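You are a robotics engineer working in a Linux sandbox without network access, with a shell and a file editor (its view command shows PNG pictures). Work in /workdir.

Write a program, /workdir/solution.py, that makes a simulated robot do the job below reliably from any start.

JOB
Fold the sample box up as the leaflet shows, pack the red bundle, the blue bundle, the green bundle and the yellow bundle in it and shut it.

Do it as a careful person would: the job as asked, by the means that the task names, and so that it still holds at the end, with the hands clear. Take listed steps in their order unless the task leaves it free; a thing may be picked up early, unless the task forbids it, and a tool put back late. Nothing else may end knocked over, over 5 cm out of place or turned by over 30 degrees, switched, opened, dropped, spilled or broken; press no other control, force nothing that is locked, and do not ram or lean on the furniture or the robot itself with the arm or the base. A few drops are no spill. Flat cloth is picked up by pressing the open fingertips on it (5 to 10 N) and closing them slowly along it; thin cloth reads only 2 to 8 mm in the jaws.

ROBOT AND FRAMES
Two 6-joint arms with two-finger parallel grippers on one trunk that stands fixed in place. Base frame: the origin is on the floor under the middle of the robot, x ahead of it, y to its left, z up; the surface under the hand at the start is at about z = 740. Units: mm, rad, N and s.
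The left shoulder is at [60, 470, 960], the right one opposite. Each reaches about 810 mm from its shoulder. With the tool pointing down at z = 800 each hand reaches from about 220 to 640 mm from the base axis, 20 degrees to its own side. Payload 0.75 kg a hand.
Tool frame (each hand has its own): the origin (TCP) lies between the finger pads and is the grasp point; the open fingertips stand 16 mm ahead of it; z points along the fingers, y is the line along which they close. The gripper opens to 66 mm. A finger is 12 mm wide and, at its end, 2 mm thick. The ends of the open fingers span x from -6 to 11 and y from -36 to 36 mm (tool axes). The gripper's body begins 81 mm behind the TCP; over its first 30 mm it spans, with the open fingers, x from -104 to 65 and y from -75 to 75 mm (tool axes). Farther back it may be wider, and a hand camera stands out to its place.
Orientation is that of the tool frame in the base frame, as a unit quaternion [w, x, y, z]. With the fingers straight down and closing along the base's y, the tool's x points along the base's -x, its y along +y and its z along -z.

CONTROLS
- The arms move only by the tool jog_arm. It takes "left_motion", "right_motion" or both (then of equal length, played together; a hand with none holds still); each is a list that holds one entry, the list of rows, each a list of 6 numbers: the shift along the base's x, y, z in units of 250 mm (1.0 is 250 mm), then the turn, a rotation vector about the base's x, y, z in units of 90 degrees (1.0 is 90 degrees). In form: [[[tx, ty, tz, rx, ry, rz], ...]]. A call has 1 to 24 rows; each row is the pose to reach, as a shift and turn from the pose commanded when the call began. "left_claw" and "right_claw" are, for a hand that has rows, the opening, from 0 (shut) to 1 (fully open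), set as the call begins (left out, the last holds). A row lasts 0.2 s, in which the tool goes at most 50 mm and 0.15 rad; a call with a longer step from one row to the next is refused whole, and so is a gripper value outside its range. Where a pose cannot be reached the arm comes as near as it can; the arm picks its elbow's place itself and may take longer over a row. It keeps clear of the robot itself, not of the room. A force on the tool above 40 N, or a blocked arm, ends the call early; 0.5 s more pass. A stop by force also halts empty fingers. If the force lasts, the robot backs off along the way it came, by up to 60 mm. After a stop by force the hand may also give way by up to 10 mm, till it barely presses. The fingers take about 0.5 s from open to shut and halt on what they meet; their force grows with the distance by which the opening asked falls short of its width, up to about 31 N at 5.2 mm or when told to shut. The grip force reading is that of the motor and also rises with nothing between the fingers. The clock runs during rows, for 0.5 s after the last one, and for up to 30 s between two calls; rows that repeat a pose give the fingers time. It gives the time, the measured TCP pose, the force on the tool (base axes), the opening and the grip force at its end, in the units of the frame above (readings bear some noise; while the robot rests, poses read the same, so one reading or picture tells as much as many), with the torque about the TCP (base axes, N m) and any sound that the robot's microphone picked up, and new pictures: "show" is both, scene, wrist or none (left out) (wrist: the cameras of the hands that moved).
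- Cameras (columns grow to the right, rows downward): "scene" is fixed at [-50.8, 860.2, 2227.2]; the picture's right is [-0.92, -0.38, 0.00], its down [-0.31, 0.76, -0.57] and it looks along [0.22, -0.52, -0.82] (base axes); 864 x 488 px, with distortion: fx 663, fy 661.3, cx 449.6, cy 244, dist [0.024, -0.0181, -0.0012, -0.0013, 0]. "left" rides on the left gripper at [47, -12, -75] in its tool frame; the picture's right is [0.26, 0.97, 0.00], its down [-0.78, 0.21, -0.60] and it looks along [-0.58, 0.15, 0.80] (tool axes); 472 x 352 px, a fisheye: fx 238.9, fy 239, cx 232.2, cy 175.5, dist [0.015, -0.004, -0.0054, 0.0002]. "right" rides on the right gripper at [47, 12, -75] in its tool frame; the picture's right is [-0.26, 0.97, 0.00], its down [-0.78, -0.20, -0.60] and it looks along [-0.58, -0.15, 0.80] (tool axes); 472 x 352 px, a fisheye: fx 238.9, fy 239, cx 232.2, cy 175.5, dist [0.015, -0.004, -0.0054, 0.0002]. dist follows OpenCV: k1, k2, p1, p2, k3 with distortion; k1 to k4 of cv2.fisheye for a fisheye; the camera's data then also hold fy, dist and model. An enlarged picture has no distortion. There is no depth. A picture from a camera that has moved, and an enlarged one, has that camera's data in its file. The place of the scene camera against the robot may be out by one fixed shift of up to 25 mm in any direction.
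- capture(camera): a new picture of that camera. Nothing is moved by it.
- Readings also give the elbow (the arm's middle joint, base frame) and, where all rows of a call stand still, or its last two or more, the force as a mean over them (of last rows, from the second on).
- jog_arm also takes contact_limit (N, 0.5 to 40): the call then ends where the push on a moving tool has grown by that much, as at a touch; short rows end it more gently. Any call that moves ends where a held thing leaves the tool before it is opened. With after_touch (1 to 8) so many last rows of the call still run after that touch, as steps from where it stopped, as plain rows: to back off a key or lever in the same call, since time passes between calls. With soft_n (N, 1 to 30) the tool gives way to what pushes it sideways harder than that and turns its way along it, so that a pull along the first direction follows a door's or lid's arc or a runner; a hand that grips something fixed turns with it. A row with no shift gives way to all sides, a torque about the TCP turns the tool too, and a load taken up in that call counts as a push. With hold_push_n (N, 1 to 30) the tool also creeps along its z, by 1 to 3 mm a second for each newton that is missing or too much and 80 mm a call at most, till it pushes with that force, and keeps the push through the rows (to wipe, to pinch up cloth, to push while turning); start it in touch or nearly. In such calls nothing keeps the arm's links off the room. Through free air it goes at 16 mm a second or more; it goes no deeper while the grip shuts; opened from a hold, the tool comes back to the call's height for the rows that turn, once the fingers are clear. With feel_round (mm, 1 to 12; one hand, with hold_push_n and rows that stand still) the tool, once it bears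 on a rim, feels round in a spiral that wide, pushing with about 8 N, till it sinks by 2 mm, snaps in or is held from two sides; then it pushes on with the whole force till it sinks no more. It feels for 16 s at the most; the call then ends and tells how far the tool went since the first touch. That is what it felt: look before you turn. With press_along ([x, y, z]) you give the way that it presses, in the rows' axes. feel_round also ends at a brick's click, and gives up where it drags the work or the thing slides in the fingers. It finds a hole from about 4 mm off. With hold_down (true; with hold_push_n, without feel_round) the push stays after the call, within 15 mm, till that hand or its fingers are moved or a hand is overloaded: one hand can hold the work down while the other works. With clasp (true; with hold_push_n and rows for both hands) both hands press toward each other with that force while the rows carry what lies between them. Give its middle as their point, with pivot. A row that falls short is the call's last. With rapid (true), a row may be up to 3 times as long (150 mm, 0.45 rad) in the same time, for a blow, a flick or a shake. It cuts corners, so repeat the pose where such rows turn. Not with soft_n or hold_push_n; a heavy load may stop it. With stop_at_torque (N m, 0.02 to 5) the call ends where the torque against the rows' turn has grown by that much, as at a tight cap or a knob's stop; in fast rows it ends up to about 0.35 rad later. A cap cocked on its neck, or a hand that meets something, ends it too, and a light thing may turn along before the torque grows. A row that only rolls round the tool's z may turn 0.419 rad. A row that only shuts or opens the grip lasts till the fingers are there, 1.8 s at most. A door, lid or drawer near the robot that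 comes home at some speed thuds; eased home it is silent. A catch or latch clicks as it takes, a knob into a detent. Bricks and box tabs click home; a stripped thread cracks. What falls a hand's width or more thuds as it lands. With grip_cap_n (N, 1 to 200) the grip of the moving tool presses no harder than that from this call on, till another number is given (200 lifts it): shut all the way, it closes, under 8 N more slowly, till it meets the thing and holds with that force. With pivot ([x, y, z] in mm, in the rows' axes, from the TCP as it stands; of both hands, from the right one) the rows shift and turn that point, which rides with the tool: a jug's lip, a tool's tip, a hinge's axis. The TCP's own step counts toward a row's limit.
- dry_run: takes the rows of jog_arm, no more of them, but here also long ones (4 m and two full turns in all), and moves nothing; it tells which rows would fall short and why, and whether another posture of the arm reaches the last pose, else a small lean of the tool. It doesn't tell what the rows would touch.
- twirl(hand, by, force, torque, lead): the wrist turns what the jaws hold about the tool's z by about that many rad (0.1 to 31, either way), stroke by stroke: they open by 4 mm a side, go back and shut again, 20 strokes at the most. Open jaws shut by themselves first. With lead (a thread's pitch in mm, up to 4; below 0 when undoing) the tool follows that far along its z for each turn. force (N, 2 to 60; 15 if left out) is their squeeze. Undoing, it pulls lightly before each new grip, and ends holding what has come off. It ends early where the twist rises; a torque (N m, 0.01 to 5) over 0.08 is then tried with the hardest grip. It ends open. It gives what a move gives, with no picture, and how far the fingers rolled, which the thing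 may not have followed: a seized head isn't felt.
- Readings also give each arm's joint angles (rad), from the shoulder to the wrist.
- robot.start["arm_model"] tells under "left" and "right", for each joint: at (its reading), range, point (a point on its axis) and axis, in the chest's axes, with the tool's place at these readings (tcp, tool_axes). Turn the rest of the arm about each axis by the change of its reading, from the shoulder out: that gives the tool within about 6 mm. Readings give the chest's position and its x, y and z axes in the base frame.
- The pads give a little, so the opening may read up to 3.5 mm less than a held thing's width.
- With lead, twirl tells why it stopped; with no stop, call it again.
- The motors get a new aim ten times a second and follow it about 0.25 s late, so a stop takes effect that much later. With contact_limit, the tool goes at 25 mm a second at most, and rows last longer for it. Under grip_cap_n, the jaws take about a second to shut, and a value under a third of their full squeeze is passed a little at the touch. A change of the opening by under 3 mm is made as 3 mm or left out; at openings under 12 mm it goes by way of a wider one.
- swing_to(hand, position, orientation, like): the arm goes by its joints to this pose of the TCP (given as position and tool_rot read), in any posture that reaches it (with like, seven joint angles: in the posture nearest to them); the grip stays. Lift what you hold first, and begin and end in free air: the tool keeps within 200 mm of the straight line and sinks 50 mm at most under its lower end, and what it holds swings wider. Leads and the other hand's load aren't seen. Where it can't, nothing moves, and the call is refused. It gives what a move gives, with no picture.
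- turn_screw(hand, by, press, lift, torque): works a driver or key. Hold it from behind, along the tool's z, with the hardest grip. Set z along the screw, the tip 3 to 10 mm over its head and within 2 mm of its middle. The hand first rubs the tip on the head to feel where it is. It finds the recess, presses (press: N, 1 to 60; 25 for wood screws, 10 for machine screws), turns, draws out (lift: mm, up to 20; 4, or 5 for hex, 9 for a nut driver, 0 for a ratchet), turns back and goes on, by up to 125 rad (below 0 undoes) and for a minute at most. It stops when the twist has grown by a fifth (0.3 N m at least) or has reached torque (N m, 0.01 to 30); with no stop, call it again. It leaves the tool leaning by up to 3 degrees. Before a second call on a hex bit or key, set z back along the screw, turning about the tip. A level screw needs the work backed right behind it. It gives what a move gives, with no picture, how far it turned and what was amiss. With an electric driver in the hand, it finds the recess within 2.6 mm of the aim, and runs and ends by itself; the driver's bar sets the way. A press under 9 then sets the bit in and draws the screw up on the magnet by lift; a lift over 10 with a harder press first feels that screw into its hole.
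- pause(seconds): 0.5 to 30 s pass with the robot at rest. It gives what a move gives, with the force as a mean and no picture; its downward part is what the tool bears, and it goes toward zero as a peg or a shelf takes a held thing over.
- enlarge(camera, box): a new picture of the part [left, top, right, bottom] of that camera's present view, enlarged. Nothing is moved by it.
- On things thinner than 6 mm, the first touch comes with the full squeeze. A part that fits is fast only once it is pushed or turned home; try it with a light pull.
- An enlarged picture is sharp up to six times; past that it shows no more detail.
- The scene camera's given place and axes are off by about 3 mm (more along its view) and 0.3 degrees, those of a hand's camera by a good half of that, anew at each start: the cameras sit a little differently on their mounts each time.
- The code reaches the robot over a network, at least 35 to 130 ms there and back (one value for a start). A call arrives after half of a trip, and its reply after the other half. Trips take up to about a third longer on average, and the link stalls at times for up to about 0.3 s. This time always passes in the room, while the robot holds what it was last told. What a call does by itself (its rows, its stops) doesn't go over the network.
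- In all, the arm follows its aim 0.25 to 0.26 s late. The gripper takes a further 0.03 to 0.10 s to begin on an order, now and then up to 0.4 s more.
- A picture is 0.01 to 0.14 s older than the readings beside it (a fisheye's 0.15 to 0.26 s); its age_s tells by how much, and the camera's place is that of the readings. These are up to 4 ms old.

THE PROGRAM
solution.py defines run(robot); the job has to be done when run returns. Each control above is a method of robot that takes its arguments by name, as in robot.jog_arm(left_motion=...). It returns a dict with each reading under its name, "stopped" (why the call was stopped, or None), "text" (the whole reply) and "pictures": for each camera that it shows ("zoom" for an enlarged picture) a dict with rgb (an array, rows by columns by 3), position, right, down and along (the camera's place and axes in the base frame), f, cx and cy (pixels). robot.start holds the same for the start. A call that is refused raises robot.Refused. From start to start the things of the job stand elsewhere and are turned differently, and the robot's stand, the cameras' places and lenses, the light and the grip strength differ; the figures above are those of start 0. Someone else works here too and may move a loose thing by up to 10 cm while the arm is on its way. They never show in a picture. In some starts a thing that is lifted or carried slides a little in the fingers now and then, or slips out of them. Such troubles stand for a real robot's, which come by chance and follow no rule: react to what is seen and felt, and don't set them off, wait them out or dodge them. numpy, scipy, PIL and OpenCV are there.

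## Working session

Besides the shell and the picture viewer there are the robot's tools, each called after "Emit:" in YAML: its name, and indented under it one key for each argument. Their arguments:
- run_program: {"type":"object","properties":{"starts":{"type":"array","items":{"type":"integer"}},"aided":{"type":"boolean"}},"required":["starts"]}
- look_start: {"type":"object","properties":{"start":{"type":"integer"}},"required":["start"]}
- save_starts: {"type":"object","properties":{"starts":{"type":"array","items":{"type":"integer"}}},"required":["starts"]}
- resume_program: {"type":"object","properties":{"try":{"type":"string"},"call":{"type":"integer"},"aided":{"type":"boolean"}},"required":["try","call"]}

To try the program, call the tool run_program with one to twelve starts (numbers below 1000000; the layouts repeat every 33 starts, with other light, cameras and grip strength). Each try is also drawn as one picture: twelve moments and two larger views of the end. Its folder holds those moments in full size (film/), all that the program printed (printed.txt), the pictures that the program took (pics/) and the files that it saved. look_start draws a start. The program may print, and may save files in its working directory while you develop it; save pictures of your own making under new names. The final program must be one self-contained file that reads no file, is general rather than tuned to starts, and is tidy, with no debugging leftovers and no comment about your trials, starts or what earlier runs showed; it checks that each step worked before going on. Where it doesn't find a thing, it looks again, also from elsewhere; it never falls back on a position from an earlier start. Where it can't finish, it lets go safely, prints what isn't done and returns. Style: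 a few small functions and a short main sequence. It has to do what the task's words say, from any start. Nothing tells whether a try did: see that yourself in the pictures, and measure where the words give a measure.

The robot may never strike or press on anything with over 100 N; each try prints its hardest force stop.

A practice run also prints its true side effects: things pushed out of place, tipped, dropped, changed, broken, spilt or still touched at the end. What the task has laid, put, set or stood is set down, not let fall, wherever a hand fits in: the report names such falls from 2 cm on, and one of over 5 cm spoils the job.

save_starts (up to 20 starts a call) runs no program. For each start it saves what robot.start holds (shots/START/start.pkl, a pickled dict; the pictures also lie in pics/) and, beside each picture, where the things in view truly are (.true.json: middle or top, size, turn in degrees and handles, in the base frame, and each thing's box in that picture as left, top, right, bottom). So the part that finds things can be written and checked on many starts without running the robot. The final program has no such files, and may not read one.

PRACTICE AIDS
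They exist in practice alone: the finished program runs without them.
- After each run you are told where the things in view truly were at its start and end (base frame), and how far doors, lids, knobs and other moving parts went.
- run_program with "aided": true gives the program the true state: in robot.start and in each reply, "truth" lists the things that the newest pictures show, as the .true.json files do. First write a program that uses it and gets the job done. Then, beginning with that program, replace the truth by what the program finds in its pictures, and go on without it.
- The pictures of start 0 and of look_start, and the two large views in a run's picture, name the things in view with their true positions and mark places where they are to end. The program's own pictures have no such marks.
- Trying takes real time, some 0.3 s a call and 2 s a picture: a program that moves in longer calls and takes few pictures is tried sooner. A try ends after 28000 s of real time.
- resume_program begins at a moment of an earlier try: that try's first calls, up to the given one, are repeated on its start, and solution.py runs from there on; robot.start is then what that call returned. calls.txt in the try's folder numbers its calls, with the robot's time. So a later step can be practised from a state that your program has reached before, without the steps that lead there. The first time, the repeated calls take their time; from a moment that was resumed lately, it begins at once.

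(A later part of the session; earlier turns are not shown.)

```bash
cd /workdir/dev && cat arm.py see.py
```

```text
JOINTS=[0,1,3,4,5,6]
TIP=16.
STIFFNESS=A(60,200,175,60,60,15)
FRICTION=A(4,11.5,9,3,2.7,5)/1000
SAG=A(0,36,31,70,70,0)/1e6
class Failed(Exception):
    """A step that could not be carried through."""
class Arm:
    """One arm's kinematics. Its poses are those of a chosen point at the fingertips, corrected by the calibration."""
    def __init__(self,name,start):
        model=start['arm_model'][name]; chest=A(0,0,start['chest position'][2])
        self.name=name; self.sign=1 if name=='left' else -1; self.q0=A(*model['at'])[JOINTS]; self.limits=A(*model['range'])[JOINTS]
        self.points=A(*model['point'])[JOINTS]+chest; self.axes=[unit(model['axis'][j]) for j in JOINTS]
        self.R0=Rotation.from_matrix(A(*model['tool_axes']).T).as_matrix(); self.p0=A(*model['tcp'])+chest+self.R0[:,2]*TIP
        self.offsets=np.zeros(12); self.slip=np.zeros(6); self.force=np.zeros(3); self.point=np.zeros(3)
        self.q=self.goal=self.sent=self.q0.copy(); self.cast=(0,0); self.shoulder=self.points[0][:2]
    def chain(self,q,point=(0,0,0)):
        """Position, axes and Jacobian of a point of the hand at these joint angles."""
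        R,t,points,axes=np.eye(3),np.zeros(3),[],[]
        for axis,pivot,turn in zip(self.axes,self.points,q-self.q0):
            points.append(R@pivot+t); axes.append(R@axis); x,y,z=axis
            K=A([0,-z,y],[z,0,-x],[-y,x,0]); Q=np.eye(3)+np.sin(turn)*K+(1-np.cos(turn))*K@K
            t=t+R@(pivot-Q@pivot); R=R@Q
        p=R@(self.p0+self.R0@point)+t; axes=np.array(axes)
        return p,R@self.R0,np.vstack([np.cross(axes,p-np.array(points)).T,axes.T])
    def pose(self,q):
        """Where the chosen point truly is at these joint readings."""
        p,R,_=self.chain(q+self.offsets[:6],self.point)
        return p+self.offsets[6:9],R
    def solve(self,p,R,q):
        """The joint readings near q for a true pose, and by how much they miss it."""
        weight=A(1,1,1,100,100,100); low,high=self.limits.T+[A(.1,.1,.25,.1,.1,.05),np.full(6,-.05)]
        for _ in range(60):
            here,axes,J=self.chain(q+self.offsets[:6],self.point); miss=np.r_[p-self.offsets[6:9]-here,rv(R@axes.T)]*weight
            if norm(miss)<0.05: break
            J=J*weight[:,None]; step=np.linalg.solve(J.T@J+np.eye(6)*10,J.T@miss)
            q=np.clip(q+step*min(1,0.3/np.abs(step).max()),low,high)
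        return q,norm(miss)
    def command(self,q,force):
        """What the soft joints must be told to stand at q and push with that force."""
        self.slip=np.clip(self.slip+(q-self.goal)/0.002,-1,1); self.goal=q; self.force=force
        _,R,J=self.chain(q); lever=J[2]+np.cross(J[3:].T,-130*R[:,2])[:,2]
        return q+SAG*lever+FRICTION*self.slip+self.chain(q,self.point)[2][:3].T@force/1000/STIFFNESS
    def settle(self):
        """Take the arm's present posture as its goal."""
        self.goal=self.q; self.slip=np.zeros(6); self.sent=self.command(self.q,np.zeros(3))
    def tcp(self,q):
        """The TCP as the robot itself reckons it."""
        p,R,_=self.chain(q); return p-R[:,2]*TIP,R
    def camera(self,picture,q):
        """The true place and axes of the hand's camera for a picture taken at q."""
        p,R,_=self.chain(q,self.point); true_p,true_R=self.pose(q); error=true_R@R.T
        axes=Rotation.from_matrix(np.column_stack([picture['right'],picture['down'],picture['along']])).as_matrix()
        return true_p+error@(A(*picture['position'])-p)+true_R@self.offsets[9:],error@axes
class Rig:
    """Both arms, moved through poses in the base frame."""
    def __init__(self,robot):
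        self.robot=robot; self.arms=[Arm(name,robot.start) for name in('left','right')]; self.clicks=0; self.read(robot.start)
    def read(self,reply):
        self.reply=reply
        for arm in self.arms: arm.q=A(*reply[arm.name+'_joint angles'])[JOINTS]; arm.width=reply[arm.name+'_gripper_width']
    def call(self,name,**args):
        try: reply=getattr(self.robot,name)(**args)
        except self.robot.Refused as why: raise Failed(str(why)) from why
        self.clicks+=sum(line.count('click') for line in reply['text'].splitlines() if line.startswith('heard'))
        if 'left_joint angles' in reply: self.read(reply)
        return reply
    def pause(self,seconds): self.call('pause',seconds=seconds)
    def swing(self,arm,p,R):
        """Bring an arm through free air to a pose."""
        arm.goal=arm.q; arm.sent=arm.command(arm.solve(p,R,arm.q)[0],np.zeros(3)); p,R=arm.tcp(arm.sent)
        x,y,z,w=Rotation.from_matrix(R).as_quat()
        self.call('swing_to',hand=arm.name,position=p.tolist(),orientation=[w,x,y,z],like=np.insert(arm.sent,2,0).tolist())
    def move(self,paths,step=30.,hold=0,jaws=None,**options):
        """Lead each arm, step mm a row, through its list of (point, axes[, push]), then stand for hold rows."""
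        plan={arm:[] for arm in paths}; last={arm:(*arm.pose(arm.goal),arm.force) for arm in paths}; q={arm:arm.goal for arm in paths}
        for i in range(max(map(len,paths.values()))):
            ends={arm:(*path[min(i,len(path)-1)],np.zeros(3))[:3] for arm,path in paths.items()}
            legs={arm:(p-last[arm][0],rv(R@last[arm][1].T),push-last[arm][2]) for arm,(p,R,push) in ends.items()}
            rows=1+int(max(max(norm(shift)/step,norm(turn)/0.09,norm(more)/5) for shift,turn,more in legs.values()))
            for arm,(shift,turn,more) in legs.items():
                p,R,push=last[arm]
                for u in np.arange(1,rows+1)/rows:
                    q[arm],miss=arm.solve(p+shift*u,Rv(turn*u)@R,q[arm]); plan[arm].append((q[arm],push+more*u))
                    if miss>6: raise Failed(f'the {arm.name} arm cannot reach {ends[arm][0].round()}')
            last=ends
        commands={arm:[arm.command(*row) for row in rows+rows[-1:]*hold] for arm,rows in plan.items()}
        self.play(commands,jaws or {},**options)
    def play(self,commands,jaws,**options):
        """Send joint commands as rows of jog_arm, none longer than a row may be."""
        rows={arm:[arm.sent] for arm in commands}
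        for row in zip(*commands.values()):
            legs=[(*arm.tcp(rows[arm][-1]),*arm.tcp(q)) for arm,q in zip(commands,row)]
            parts=1+int(max(max(norm(p1-p0)/47,norm(rv(R1@R0.T))/0.14) for p0,R0,p1,R1 in legs))
            for arm,q in zip(commands,row): rows[arm]+=list(np.linspace(rows[arm][-1],q,parts+1)[1:])
        count=max(map(len,rows.values())); show=options.pop('show','none')
        for first in range(1,count,24):
            args=dict(options,show=show if first+24>=count else 'none')
            for arm in commands:
                p0,R0=arm.tcp(arm.sent); part=rows[arm][first:first+24]; arm.sent=part[-1]
                args[arm.name+'_motion']=[[[*((p-p0)/250).tolist(),*(rv(R@R0.T)/(np.pi/2)).tolist()] for p,R in map(arm.tcp,part)]]
                if arm in jaws: args[arm.name+'_claw']=float(np.clip(jaws[arm]/66,0,1))
            reply=self.call('jog_arm',**args)
            trouble=reply['stopped'] or [text for name,text in reply.items() if 'out of reach' in name]
            if trouble:
                for arm in commands: arm.settle()
                raise Failed(str(trouble))
    def views(self,paths,**options):
        """Move with the jaws as they are and give a view from each hand that moved."""
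        self.move(paths,hold=2,show='wrist',**options)
        return [View(self.reply['pictures'][arm.name],arm) for arm in paths]
CELL=5.
GRID,FINE_GRID=[np.stack(np.meshgrid(np.arange(0,900,cell),np.arange(-800,800,cell),indexing='ij'),-1) for cell in(CELL,2.)]
def sample(image,uv): return cv2.remap(image,uv[...,0].astype(np.float32),uv[...,1].astype(np.float32),cv2.INTER_LINEAR)
class View:
    """A hand camera's picture, its colours balanced on the mat, with the camera's place and axes."""
    def __init__(self,pic,arm):
        self.pic,self.arm,self.q=pic,arm,arm.q.copy(); self.eye,self.axes=arm.camera(pic,self.q)
        self.log=np.log(cv2.GaussianBlur(pic['rgb'].astype(np.float32),(0,0),0.7)+8)
        hue,warmth=self.log[...,0]-self.log[...,1],self.log[...,1]-self.log[...,2]
        green=(warmth-hue>0.33)&(self.log[...,1]>3.8)
        if green.mean()>0.04: arm.cast=np.median(hue[green])+0.19,np.median(warmth[green])-0.24
        self.hue,self.warmth=hue-np.float32(arm.cast[0]),warmth-np.float32(arm.cast[1])
        self.card=((self.hue>0.05)&(self.warmth>0.17)).astype(np.float32); self.mat=((self.hue<-0.08)&(self.warmth>0.1)).astype(np.float32)
    def project(self,points):
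        """Pixels of base-frame points through the fisheye lens."""
        c=self.pic; d=(points-self.eye)@self.axes; r=np.hypot(d[...,0],d[...,1]); angle=np.arctan2(r,d[...,2])
        scale=angle*np.polyval([*c['dist'][::-1],1],np.minimum(angle**2,1.7))/np.maximum(r,1e-9)
        return d[...,:2]*scale[...,None]*[c['f'],c['fy']]+[c['cx'],c['cy']]
    def from_above(self,image,grid=GRID,height=0.):
        """The image laid on a grid over the table, for things at that height."""
        return sample(image,self.project(np.dstack([grid,np.full(grid.shape[:2],TABLE+height)])))
    def profiles(self,box):
        """The box's edges in view: panel, point, pixel, outward pixel direction, its rate of shift with the point, whether card lies behind."""
        panel,P,W,T,backed=outline(box.ang,box.local(self.eye)); P=box.world(P); uv=self.project(P)
        G=np.stack([self.project(P+e)-uv for e in np.eye(3)],-1); along=np.einsum('nij,nj->ni',G,T@box.B.T)
        out=along[:,::-1]*[1,-1]/np.linalg.norm(along,axis=1)[:,None]; out*=np.sign((out*np.einsum('nij,nj->ni',G,W@box.B.T)).sum(1))[:,None]
        seen=(uv>3).all(1)&(uv<A(*self.hue.shape[::-1])-4).all(1)&(np.linalg.norm(along,axis=1)>0.2)
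        return [x[seen] for x in(panel,P,uv,out,np.einsum('ni,nij->nj',out,G),backed)]
def shadow(box,eye=A(400,0,1e6)):
    """The cells of GRID that the box hides from an eye."""
    image=np.zeros(GRID.shape[:2],np.uint8)
    for n,(R,t) in panel_frames(box.ang).items():
        P=box.world(A(*PANELS[n][3])@R[:,:2].T+t); P=eye+(P-eye)*((eye[2]-TABLE)/np.maximum(eye[2]-P[:,2:],20))
        cv2.fillPoly(image,[((P[:,:2]-GRID[0,0])[:,::-1]/CELL*8).astype(np.int32)],1,shift=3)
    return image
def search(views,box,turns,span):
    """Move the box, by up to span and by one of the turns, to where its shape best matches the card seen on the mat."""
    start=box.place; n=int(span/CELL); best=-np.inf,start
    maps=[cv2.copyMakeBorder(v.from_above(v.card-v.mat),n,n,n,n,cv2.BORDER_CONSTANT) for v in views]
    for turn in np.radians(turns):
        box.put(start+[0,0,turn]); score=0
        for v,seen in zip(views,maps):
            shape=shadow(box,v.eye); score=score+cv2.matchTemplate(seen,2*shape.astype(np.float32)-cv2.dilate(shape,np.ones((13,13))),cv2.TM_CCORR)
        if score.max()>best[0]: best=score.max(),start+[*(A(*np.unravel_index(score.argmax(),score.shape))-n)*CELL,turn]
    box.put(best[1])
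def rim_offsets(view,uv,out,reach):
    """How far along each direction card gives way to mat, in pixels; nan where it does not."""
    s=np.arange(-reach-2,reach+2.1,0.5); H=sample(view.hue,uv[:,None]+out[:,None]*s[None,:,None]); slope=H[:,3:-5]-H[:,5:-3]; s=s[4:-4]
    score=np.where((H[:,:-8]>0.05)&(H[:,8:]<-0.07),slope,0)*np.exp(-(s/reach)**2); i=score.argmax(1).clip(1,len(s)-2); rows=np.arange(len(i))
    a,b,c=slope[rows,i-1],slope[rows,i],slope[rows,i+1]
    return np.where(score[rows,i]>0.015,s[i]+0.5*np.clip(0.5*(a-c)/(a-2*b+c-1e-9),-1,1),np.nan)
def fit(views,box,box_play,crease_play,camera_play,reaches):
    """Fit the box's place, its creases and the cameras to the card's rim on the mat, each within its play. Gives the misses in pixels and the information matrix."""
    play=np.r_[box_play,box_play,box_play/150,np.radians([crease_play.get(n,0.01) for n in HINGES]),np.tile(np.repeat([camera_play,camera_play/250],3),len(views))]
    prior=np.diag(play**-2.); moved=np.zeros(len(play))
    for reach in reaches:
        J,miss=[],[]; frames=panel_frames(box.ang)
        pivots=box.world(A(*[frames[n][0]@A(*PANELS[n][1],0)+frames[n][1] for n in HINGES]))
        axes=box.side*A(*[frames[n][0]@np.cross([*PANELS[n][2],0],UP) for n in HINGES])@box.B.T
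        for i,v in enumerate(views):
            panel,P,uv,out,rate,backed=v.profiles(box)
            if not len(P): continue
            offset=rim_offsets(v,uv,out,reach); rows=np.zeros((len(P),len(play))); use=~backed&np.isfinite(offset)
            rows[:,:2]=rate[:,:2]; rows[:,2]=np.cross(P-box.o,rate)[:,2]
            rows[:,3:17]=(np.cross(axes,P[:,None]-pivots)*rate[:,None]).sum(2)*MOVES[panel]
            rows[:,17+6*i:23+6*i]=-np.c_[rate,np.cross(P-v.eye,rate)]
            J+=list(rows[use]); miss+=list(offset[use])
        if len(miss)<10: return np.zeros(0),prior
        J,miss=A(*J),A(*miss); x=np.zeros(len(play)); width=max(reach/4,0.6)
        for wide in(3,1,1,1,1):
            weighted=J.T/(width*(1+((miss-J@x)/(width*wide))**2))**2; info=weighted@J+prior; x=np.linalg.solve(info,weighted@miss-prior@moved)
        moved+=x; box.put(box.place+x[:3])
        for n,turn in zip(HINGES,np.degrees(x[3:17])): box.ang[n]+=turn
        for v,shift in zip(views,x[17:].reshape(-1,6)): v.eye,v.axes=v.eye+shift[:3],Rv(shift[3:])@v.axes
    return np.abs(miss-J@x),info
def evidence(views,box,creases):
    """How well the pictures bear out the edges of the panels that hang on these creases."""
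    total=0
    for v in views:
        panel,_,uv,out,_,backed=v.profiles(box); use=MOVES[panel][:,[HINGES.index(n) for n in creases]].any(1)
        if not use.any(): continue
        across=uv[use,None]+out[use,None]*A(-4,-1.5,1.5,4)[:,None]; card,mat,shade=[sample(m,across) for m in(v.card,v.mat,v.log[...,1])]
        rim=card[:,0]*(mat[:,3]-card[:,3])+0.5*card[:,1]*mat[:,2]
        step=card[:,0]*card[:,3]*(np.minimum(np.abs(shade[:,1]-shade[:,2])/0.08,1)-0.3)
        total+=(np.where(backed[use],step,rim)-mat[:,0]).sum()
    return total
def scan(views,box,crease,low,high):
    """Set a crease to the angle in that range that the pictures bear out best."""
    def score(angle):
        box.ang[crease]=angle; return evidence(views,box,[crease])
    best=max(np.arange(low,high+1,3.),key=score); box.ang[crease]=max(best+A(-2,-1,0,1,2),key=score)
BANDS={'red':lambda hue,warmth:(hue>0.45)&(hue-warmth>0.35),'blue':lambda hue,warmth:warmth<-0.13,'green':lambda hue,warmth:(hue<-0.27)&(warmth-hue>0.72),'yellow':lambda hue,warmth:(warmth>0.62)&(hue>-0.15)}
def bundles_in(view,height=22.):
    """The bundles in a view, by the colour of their band: x, y, the turn of their long axis and their distance from the camera."""
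    hue,warmth,light,cork=view.from_above(np.dstack([view.hue,view.warmth,view.log.max(-1),view.card]),FINE_GRID,height).transpose(2,0,1); found={}
    for colour,test in BANDS.items():
        band=cv2.morphologyEx((test(hue,warmth)&(light>3.9)).astype(np.uint8),cv2.MORPH_OPEN,np.ones((3,3))); best=0.3
        count,groups=cv2.connectedComponents(cv2.dilate(band,np.ones((27,27))))
        for group in range(1,count):
            middle,size,turn=cv2.minAreaRect(FINE_GRID[(groups==group)&(band>0)].astype(np.float32)); turn+=90*(size[0]<size[1])
            if not(14<min(size)<45 and 50<max(size)<105): continue
            sides=A(*middle)+A(*[(x,y) for x in(-24,0,24) for y in(-19,-16,16,19)])@Rz(turn)[:2,:2].T
            score=sample(cork,((sides-FINE_GRID[0,0])/2)[None,:,::-1]).mean()-abs(np.log(size[0]*size[1]/1600))/3
            if DEBUG: print(colour,A(*middle),A(*size),round(score,2))#dev
            if score>best: best=score; found[colour]=A(*middle,turn,norm(view.eye-[*middle,TABLE+height]))
    return found
DEBUG=0#dev
def widened(cells,by):
    """The cells of GRID within that distance of the given ones."""
    return cv2.distanceTransform((~cells).astype(np.uint8),cv2.DIST_L2,5)*CELL<=by
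```

```bash
cd /workdir/dev && cat job.py ops.py
```

```text
SIGHTS=[(400,130,180,90,0,0),(330,130,100,60,10,-15),(480,130,90,100,20,10),(420,150,80,80,-15,0),(330,140,90,20,0,10),(460,170,110,130,10,-10),(380,120,60,90,25,0)]
CALIBRATION_PLAY=A(.012,.012,.015,.025,.025,.06,3,3,3,1.5,1.5,1.5)
def sighting(picture,arm,guess,turns,span):
    """Where a camera stands against the flat blank: the count of rim points that bear it out, the view, the blank and the weights of that pose."""
    view,blank=View(picture,arm),Box(guess); search([view],blank,turns,span)
    miss,info=fit([view],blank,.01,{},20,(30,20,14,10,7,5,3,3)); spread=np.linalg.inv(info)[17:,17:]+np.diag(np.repeat([.4,.002],3)**2)
    return (miss<1).sum(),view,blank,np.linalg.cholesky(np.linalg.inv(spread)).T
def reconcile(arms,sightings,place):
    """Set the arms' offsets so that all sightings agree. Gives the blank's place and the worst disagreement."""
    def misses(x):
        box,rows=Box(x[24:]),[]
        for arm,offsets in zip(arms,x[:24].reshape(2,12)): arm.offsets=offsets; rows.append(offsets/CALIBRATION_PLAY)
        for _,view,blank,weights in sightings:
            eye,axes=view.arm.camera(view.pic,view.q); rows.append(weights@np.r_[blank.world(box.local(eye))-view.eye,rv(blank.B@box.B.T@axes@view.axes.T)])
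        return np.concatenate(rows)
    x=np.r_[arms[0].offsets,arms[1].offsets,place]
    for _ in range(3):
        miss=misses(x); J=A(*[(misses(x+step)-miss)/1e-4 for step in np.eye(27)*1e-4]).T; x=x-np.linalg.lstsq(J,miss,rcond=None)[0]
    return x[24:],norm(misses(x)[24:].reshape(-1,6),axis=1).max()
def calibrate(rig):
    """Find the flat blank, and from views of it learn where the hands truly are."""
    for arm in rig.arms: rig.swing(arm,A(350,arm.sign*200,TABLE+260),DOWN)
    for _ in range(3):
        sightings,place,middle=[],None,0
        for x,y,z,turn,tilt,nod in SIGHTS:
            poses={arm:[(A(x,middle+arm.sign*y,TABLE+z),Rx(-arm.sign*tilt)@Ry(nod)@Rz(-arm.sign*turn)@DOWN)] for arm in rig.arms}
            views=rig.views(poses,jaws=dict.fromkeys(poses,66))
            if place is None:
                place=max([sighting(v.pic,v.arm,(400,0,yaw),range(-90,90,6),250) for v in views for yaw in(0,np.pi)],key=lambda s:s[0])[2].place
                middle=np.clip(Box(place).world(A(0,80,0))[1],-40,40)
            sightings+=[s for s in(sighting(v.pic,v.arm,place,range(-8,9,4),60) for v in views) if s[0]>60]
            if not sightings: break
            place,worst=reconcile(rig.arms,sightings,place)
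        print('cal',len(sightings),min(s[0] for s in sightings),round(worst,1),place[:2],np.degrees(place[2]).round(1),*[np.r_[a.offsets[:6]*1000,a.offsets[6:]].astype(int) for a in rig.arms])#dev
        if len(sightings)>=10 and worst<25: return Box(place,-1 if np.cos(place[2])>0 else 1)
    raise Failed('the flat blank was not found')
class Job(Rig):
    """The rig with the box. front is the arm at the front wall's end, back the one at the lid's end; their poses are given in the box's frame."""
    def begin(self):
        self.box=calibrate(self); self.front,self.back=self.arms[::self.box.side]; self.front.end,self.back.end=1,-1
        self.bundles={}; self.mat,self.reserved=np.zeros((2,*GRID.shape[:2]),bool); self.views_of_box=[]
    def go(self,paths,**options):
        self.move({arm:[self.box.at(*pose) for pose in path] for arm,path in paths.items()},**options)
    def aim(self,arm):
        """The point that an arm was last sent to."""
        return self.box.local(arm.pose(arm.goal)[0])
    def finger(self,arm,R,toward=(0,0,0),width=0):
        """From now on steer the lower tip corner of the finger on that side."""
        arm.point=A(2.5-4.5*np.clip(R[2,0]*10,-1,1),self.box.side*np.sign(R[:,1]@toward)*width/2,0)
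    def approach(self,goals,jaws,height=100):
        """Bring each hand over its (point, axes), with that opening."""
        self.go({arm:[(A(*p[:2],height),R)] for arm,(p,R) in goals.items()},jaws=jaws,grip_cap_n=200)
    def press(self,arm,point,R,force=16):
        """Set the fingertips down on a point and keep pressing there."""
        self.go({arm:[(A(*point)+12*UP,R)]},step=25); self.go({arm:[(point,R),(point,R,-force*UP)]},step=10)
    def rise(self,arms,height=100):
        """Stop pushing and go straight up."""
        poses={arm:arm.pose(arm.goal) for arm in arms}
        self.move({arm:[(p,R),(A(*p[:2],max(p[2],TABLE+height)),R)] for arm,(p,R) in poses.items()},step=20)
    def look(self,focus=60,**ranges):
        """Look at the box, most closely at that y, to find its place and its creases; the named ones may lie anywhere in their ranges."""
        box=self.box; height=max(150,box.height()+70); x,y=np.clip(box.world(A(0,focus,0))[:2],(350,-90),(410,90)); views=[]
        for arm in self.arms: arm.point=np.zeros(3)
        self.rise(self.arms,max(95,box.height()+35))
        for aside in(50,-50):
            poses={arm:[(A(x+arm.sign*aside,y+arm.sign*145,TABLE+height),Rx(-arm.sign*10)@Rz(-arm.sign*90)@DOWN)] for arm in self.arms}
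            views+=self.views(poses,jaws=dict.fromkeys(self.arms,66),grip_cap_n=200)
        before=(box.place,dict(box.ang)); keep=[(v.arm.name,v.pic,v.eye,v.axes,v.arm.cast) for v in views]#dev
        track(views,box,ranges); self.views_of_box=views
        looked(self,keep,before,ranges)#dev
    def let_go(self):
        """Open both hands where they are and lift them clear."""
        for arm in self.arms: arm.settle()
        self.move({arm:[arm.pose(arm.q)] for arm in self.arms},jaws={arm:max(arm.width+12,30) for arm in self.arms},hold=2); self.rise(self.arms)
        for arm in self.arms: self.swing(arm,*arm.pose(arm.goal))
def track(views,box,ranges):
    """Bring the box's place and creases up to date with the views."""
    start=box.place; fits=[]
    for wide in(False,True):
        box.put(start)
        if wide: search(views,box,range(-30,31,5),130)
        miss,_=fit(views,box,20,{},.01,(20,14,10,7,5)); fits.append(((miss<1.5).sum(),box.place))
    box.put(max(fits,key=lambda f:f[0])[1])
    for crease,(low,high) in ranges.items(): scan(views,box,crease,low,high)
    fit(views,box,10,{n:5 if n in ranges else 1.5 for n in HINGES},1,(5,4,3,3))
UPRIGHT=A([0,-1,0],[-1,0,0],[0,0,-1]).T
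DEPTH={'LS':49.3,'RS':49.3,'LW':41,'RW':41,'IW':46.8,'FL':40.7}
def hand(arm,lean=0,turn=0):
    """The axes of a hand that leans back toward its own end of the box. It closes along x, or along y when turned by 90."""
    return Rx(arm.end*lean)@Rz(arm.end*turn+90-90*arm.end)@UPRIGHT
def outward(panel): return A(*PANELS[panel][2],0)
def panel_axes(angles,panel,along):
    """A point of a panel's crease, the way from it to the panel's edge, and the panel's inner normal."""
    x,y=PANELS[panel][1]; R,t=panel_frames(angles)[panel]
    return R@(A(along,y,0) if outward(panel)[1] else A(x,along,0))+t,R@outward(panel),R[:,2]
def drag(job,goal,force=6):
    """Slide the box over the mat under two shut fingertips."""
    start=job.box.place; stages=[Box(start+u*place_gap(goal,start),job.box.side) for u in np.linspace(0,1,4)]
    def cost(spot): return max(max(300-x,x-490,0) for x in(b.world(spot)[0] for b in stages))+0.1*norm(spot[:2]-[0,230*(spot[1]>150)])
    spots={arm:min([A(x,y,3) for x in(0,-35,35,-70,70) for y in rows],key=cost) for arm,rows in((job.front,(-15,)),(job.back,(230,200,165)))}
    for arm in spots: job.finger(arm,hand(arm,22))
    job.approach({arm:(p,hand(arm,22)) for arm,p in spots.items()},dict.fromkeys(spots,0))
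    job.go({arm:[(p+10*UP,hand(arm,22))] for arm,p in spots.items()})
    job.go({arm:[(p,hand(arm,22)),(p,hand(arm,22),-force*UP)] for arm,p in spots.items()},step=10)
    way={arm:stages[-1].world(p)-stages[0].world(p) for arm,p in spots.items()}
    job.move({arm:[(*b.at(p,hand(arm,22))[:2],force*(0.6*way[arm]/max(norm(way[arm]),2)-UP)) for b in stages] for arm,p in spots.items()},step=12)
    job.box.put(stages[-1].place); job.go({arm:[(p,hand(arm,22),-force*UP)] for arm,p in spots.items()})
def place_gap(goal,place):
    return A(goal[0]-place[0],goal[1]-place[1],(goal[2]-place[2]+np.pi)%(2*np.pi)-np.pi)
def crimp(job,tasks,roll=42):
    """Start flat panels: pinch from the crease's inner side to the panel's edge and roll the hand inward. tasks: arm -> (panel, along, turn)."""
    out={arm:outward(panel) for arm,(panel,_,_) in tasks.items()}; axes={arm:hand(arm,0,turn) for arm,(_,_,turn) in tasks.items()}
    depth={arm:DEPTH[panel] for arm,(panel,_,_) in tasks.items()}; push=dict.fromkeys(tasks,13.)
    spot={arm:panel_axes({},panel,along)[0]-11*out[arm] for arm,(panel,along,_) in tasks.items()}
    def go(*steps,**options):
        job.go({arm:[(A(*spot[arm][:2],z),Rv(np.cross(out[arm],UP)*(np.radians(tilt)-3.5/(depth[arm]+14)))@axes[arm],-load*push[arm]*UP-pull*out[arm]) for z,tilt,load,pull in steps] for arm in tasks},**options)
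    def pivot(width):
        for arm in tasks: job.finger(arm,axes[arm],-out[arm],width(arm)); spot[arm]=job.aim(arm)
    for arm in tasks: job.finger(arm,axes[arm],-out[arm],depth[arm]+16.7)
    go((70,0,0,0),jaws={arm:depth[arm]+16.7 for arm in tasks},grip_cap_n=200)
    go((20,0,0,0),(8,0,0,0),(2.5,0,0,0),(2.5,0,1,0),step=15)
    pivot(lambda arm:depth[arm]+9); go((2.5,0,1,0),jaws={arm:depth[arm]-14 for arm in tasks},grip_cap_n=13,hold=4)
    for tilts in((1,1),(2,3),(5,8),(12,16,20),(24,28),(roll,)):
        for arm in tasks: push[arm]=np.clip(push[arm]+0.6*(24.5-job.reply[arm.name+'_contact_force'][2]),12,28)
        if tilts[0]>20: pivot(lambda arm:arm.width+3)
        go(*[(2.5,tilt,1,min(tilt,3)) for tilt in tilts])
    job.pause(3); go((2.5,roll/2,.6,0))
    go((4,roll/2,0,0),(14,roll/2,0,0),jaws={arm:arm.width+12 for arm in tasks}); go((70,0,0,0),step=15)
def edge_contact(angles,panel,along,below=13):
    """Where a fingertip stands that pushes a panel by its edge, and the push that gives unit torque."""
    crease,way,normal=panel_axes(angles,panel,along); depth=DEPTH[panel]
    if normal[2]<0.11: return crease+(depth-below)*way-1.5*normal,normal/(depth-below)
    edge=crease+depth*way-1.5*normal; out=unit(way*[1,1,0]); below=min(below,edge[2]-4); push=unit(UP*min(0.3,normal[2])-out)
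    return edge-below*(UP+0.114*out),push/(depth*max(push@normal,0.6))
def fold(job,arm,panel,along,R,holder,spot,top,torque=200):
    """Push a started panel round its crease to the angle top, hold it there so that it takes a set, and let it spring back."""
    def contact(angle): return edge_contact({**job.box.ang,panel:angle},panel,along)
    now=start=job.box.ang[panel]; angles=np.arange(start-4,top+25); places=A(*[contact(angle)[0] for angle in angles]); effort=torque
    job.finger(arm,R,outward(panel),40); job.finger(holder,hand(holder,35)); first=contact(start)[0]+8*outward(panel)
    job.approach({arm:(first,R),holder:(spot,hand(holder,35))},{arm:40,holder:50}); job.press(holder,(*spot,3),hand(holder,35))
    job.go({arm:[(first,R)]},step=15)
    for i in range(22):
        aim=min(now+16,top); point,push=contact(aim)
        job.go({arm:[(point,R,push*effort*min(1,(aim-start)/(0.7*start+10)))]},step=8)
        here=job.box.local(arm.pose(arm.q)[0]); now=max(start,angles[norm(places-here,axis=1).argmin()])
        if now>top-2.5 or effort>=2.2*torque: break
        if i: effort=np.clip(effort+0.25*((point-here)@unit(push))/norm(push),0.4*torque,(2.2 if aim==top else 1.3)*torque)
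    job.pause(4); print('   fold',panel,round(start),round(now),round(effort),i,tt(job.reply,[panel]))#dev
    job.go({arm:[(contact(angle)[0],R,contact(angle)[1]*effort*load) for angle,load in zip(np.linspace(now,now*0.45,8),np.linspace(1,-1,8).clip(0))]},step=12)
    job.rise([arm]); job.box.ang[panel]=0.65*(now-14.5)
def fold_ear(job,arm,ear,holder,top=148,torque=80):
    """Bring an ear round from outside with one finger, overbend it with the other, then stand its side wall up again."""
    x,y=np.sign(PANELS[ear][1]); start=job.box.ang[ear]; R=hand(arm,35); spot=(-25*x,-15*y,3); holding=hand(holder,30)
    def contact(angle,effort=0,gap=0):
        crease,way,normal=panel_axes({**job.box.ang,ear:angle},ear,x*110); p=crease+42*way-(1.5+4.5*abs(normal[1])+gap)*normal
        return A(*p[:2],max(p[2],15)),R,normal*effort/42
    def use(side): job.finger(arm,R,(side,0,0),62); arm.point[0]=2.5
    def go(*poses,step): job.go({arm:list(poses)},step=step)
    use(x); job.finger(holder,holding); job.approach({arm:contact(start,0,9)[:2],holder:(spot,holding)},{arm:62,holder:50})
    job.press(holder,spot,holding); go(contact(start,0,9),step=15)
    go(*[contact(angle,torque) for angle in np.linspace(start,92,10)],step=6); job.pause(1.5)
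    clear=A(contact(35,0,5)[0][0],156*y,contact(35,0,5)[0][2]); go(contact(75),contact(55),contact(35,0,5),(clear,R),step=12)
    use(-x); go((A(64*x,*clear[1:]),R),contact(50,0,6),contact(65,torque*.3),contact(80,torque*.5),contact(95,torque*.6),step=10)
    go(*[contact(angle,torque*.7) for angle in np.linspace(105,top,5)],step=6); job.pause(3)
    go(*[contact(angle) for angle in np.linspace(top-10,75,5)],step=10); job.rise([arm],66); use(x)
    upright=(A(95.5*x,45*y,36),R,(-2*x,0,0)); go((A(122*x,45*y,66),R),(A(120*x,45*y,36),R),upright,upright,step=12)
    go((A(112*x,45*y,36),R),step=8); job.rise([arm]); job.box.ang[ear]=86
def lift_front(job):
    """Raise the front wall by the inner wall's edge."""
    arm,holder=job.front,job.back; R=hand(arm,0,90)
    def contact(bend,effort=0):
        point,push=edge_contact({'FW':np.interp(bend,(17,45,135),(0,5,86)),'WT':np.interp(bend,(17,45),(0,9)),'IW':np.interp(bend,(17,45),(17,31))},'IW',-25)
        return point,R,push*effort
    job.finger(arm,R,(0,-1,0),56); job.finger(holder,hand(holder,35)); first=contact(17)[0]
    job.approach({arm:(first,R),holder:((45,35),hand(holder,35))},{arm:56,holder:30}); job.press(holder,(45,35,3),hand(holder,35))
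    job.go({arm:[(first-[0,8,0],R)]},step=15); job.go({arm:[(first,R,(0,4,0))]},step=5)
    job.go({arm:[contact(bend,np.interp(bend,(17,130),(130,100))) for bend in np.linspace(17,135,16)]},step=8); job.pause(3)
    job.go({arm:[contact(bend) for bend in range(125,60,-12)]},step=12); job.rise([arm],110); job.box.ang.update(FW=46,WT=1,IW=19)
def roll_front(job):
    """Roll the wall top and the inner wall over the ears and pinch the double wall shut."""
    arm,holder=job.front,job.back; R=hand(arm,0,90); start=[job.box.ang[n] for n in('FW','WT','IW')]
    def contact(front,top,inner,depth,effort=0,tilt=0,down=0):
        crease,way,normal=panel_axes({'FW':front,'WT':top,'IW':inner},'IW',-25)
        return crease+depth*way-2.5*normal,Rx(tilt)@R,normal*effort/(depth+6)-down*UP
    job.finger(arm,R,(0,1,0),62); job.finger(holder,hand(holder,35)); first,tilted,_=contact(*start,18,0,30)
    job.approach({arm:(first-[0,45,0],tilted),holder:((45,35),hand(holder,35))},{arm:62,holder:30},120); job.press(holder,(45,35,3),hand(holder,35))
    job.go({arm:[(first-[0,30,0],tilted)]},step=15)
    for part in([(*start,18,0,30),(70,8,26,18,60,30),(86,10,30,18,90,25)],[(88,25,38,17,180,20),(88,40,44,16,200,15)],[(88,55,46,15,220,8),(88,70,46,15,220)],[(89,85,46,15,220)],[(89,85,46,28,200),(89,85,50,39,200)]):
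        job.go({arm:[contact(*c) for c in part]},step=6,hold=3)
    for inner,width in((52,50),(55,38),(60,28),(70,20),(80,14),(90,0)):
        job.finger(arm,R,(0,1,0),max(width,9)); job.go({arm:[contact(90,88,inner,37,200*(width>30),0,4)]},jaws={arm:width},step=8,hold=2)
    job.finger(arm,R)
    for y,z,width,down,hold in((-82,15,24,0,3),(-82,8,24,10,3),(-86,8,0,3,6)):
        job.go({arm:[((-25,y,z),R,-down*UP)]},jaws={arm:width},step=8,hold=hold); print('   pinch',arm.width,tt(job.reply,['FW','WT','IW']))#dev
    shut=arm.width<12; job.go({arm:[((-25,-87,10),R)]},jaws={arm:25},hold=3); job.rise([arm],110)
    job.box.ang.update(dict(FW=90,WT=85,IW=95) if shut else dict(FW=50,WT=55,IW=42))
def lock_front(job):
    """Press the wall top down so that the tabs click into their slots."""
    arm=job.front; job.finger(arm,hand(arm)); job.approach({arm:((0,-87),hand(arm))},{arm:60})
    job.go({arm:[((0,-87,60),hand(arm))]},step=15)
    for force in(5,12,17,0): job.go({arm:[((0,-87,52),hand(arm),-force*UP)]},step=8,hold=3)
    job.box.ang.update(FW=90,WT=90,IW=90)
def lift_lid(job):
    """Take the lid by a wing and stand the back wall up."""
    arm,holder=job.back,job.front
    def grip(angle,pull=0,above=0):
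        crease,way,_=panel_axes({'BW':min(angle,88),'LD':min(angle/3,10)+max(angle-88,0),'RW':90},'RW',232)
        return crease+(17+above)*way,hand(arm,30-0.62*angle),pull*way
    arm.point=A(2.5,0,0); job.finger(holder,hand(holder,35))
    job.approach({arm:grip(0)[:2],holder:((-10,-10),hand(holder,35))},{arm:30,holder:50}); job.press(holder,(-10,-10,3),hand(holder,35))
    job.go({arm:[grip(0)]},step=15); job.go({arm:[grip(0)]},jaws={arm:0},hold=3)
    job.go({arm:[grip(angle,1.5) for angle in range(5,91,5)]},step=15); job.pause(3)
    job.go({arm:[grip(angle) for angle in range(80,45,-10)]},step=15); job.go({arm:[grip(50)]},jaws={arm:30},hold=2)
    job.go({arm:[grip(50,0,45)]},step=15); job.box.ang.update(BW=35,LD=3)
def shut_lid(job):
    """Swing the lid over from behind, tuck its flap in against a finger behind the box, and press it down."""
    arm,holder=job.back,job.front
    def swing(angle,force=0,depth=None):
        wall=min(angle-3,89); crease,way,normal=panel_axes({'BW':wall,'LD':angle-wall},'LD',15); lean=np.interp(angle,(60,150),(55,40))
        depth=depth or np.interp(angle,(120,160),(155,125)); gap=1.5+max(0,(173-depth)*np.tan(np.radians(109-lean-angle)))*(angle<80)
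        return crease+depth*way-gap*normal,hand(arm,lean),force*normal*(angle>50)
    def tuck(y,z,force=0,down=0): return (0,y,z),hand(holder,48,90),(0,force,-down)
    def behind(y=91.5,z=42): return (0,y,z),hand(arm,50)
    holding=hand(holder,35); job.finger(holder,holding); arm.point=A(-2,0,0); first=swing(18,0,200)
    job.go({arm:[(A(15,first[0][1],job.box.height()+50),first[1])],holder:[((-35,-88,110),holding)]},jaws={arm:50,holder:40},grip_cap_n=200)
    job.press(holder,(-35,-88,52),holding,10); job.go({arm:[first,swing(18)]},step=20)
    job.go({arm:[swing(angle,1.5) for angle in range(25,131,7)]},step=18)
    job.go({holder:[(p,holding) for p in((-35,-88,54),(-35,-100,62),(-20,-150,100))]},step=20)
    job.finger(holder,tuck(0,0)[1],-UP,30); holder.point[0]=2.5; job.go({holder:[tuck(-140,115)]},jaws={holder:30})
    job.go({arm:[swing(angle,1.5) for angle in range(135,161,5)]},step=15); job.go({holder:[tuck(-100,108),tuck(-86,96)]},step=12)
    print('   caged',tt(job.reply,['BW','LD','FL','LW','RW']))#dev
    job.go({arm:[swing(145,0,125),behind(60,130),behind(115,80),behind(110)]},step=25); job.go({arm:[behind()]},step=8)
    for stage in((-85,88,1.5),(-83,80,2),(-80,75,2.5),(-78,71,3),(-78,65,3,1),(-78,58,3,1)): job.go({holder:[tuck(*stage)],arm:[behind()]},step=6,hold=1)
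    print('   tucked',tt(job.reply,['BW','LD','FL','LW','RW']))#dev
    job.go({holder:[tuck(-95,62),tuck(-110,85),tuck(-100,110),tuck(-62,110)]},step=20)
    job.go({holder:[tuck(-62,70),tuck(-62,55,0,2),tuck(-62,54,0,6)]},step=10,hold=15)
    job.go({holder:[tuck(-62,55),tuck(-62,130)],arm:[behind(110),behind(130,130)]},step=10); job.box.ang.update(BW=89,LD=91,FL=85)
```

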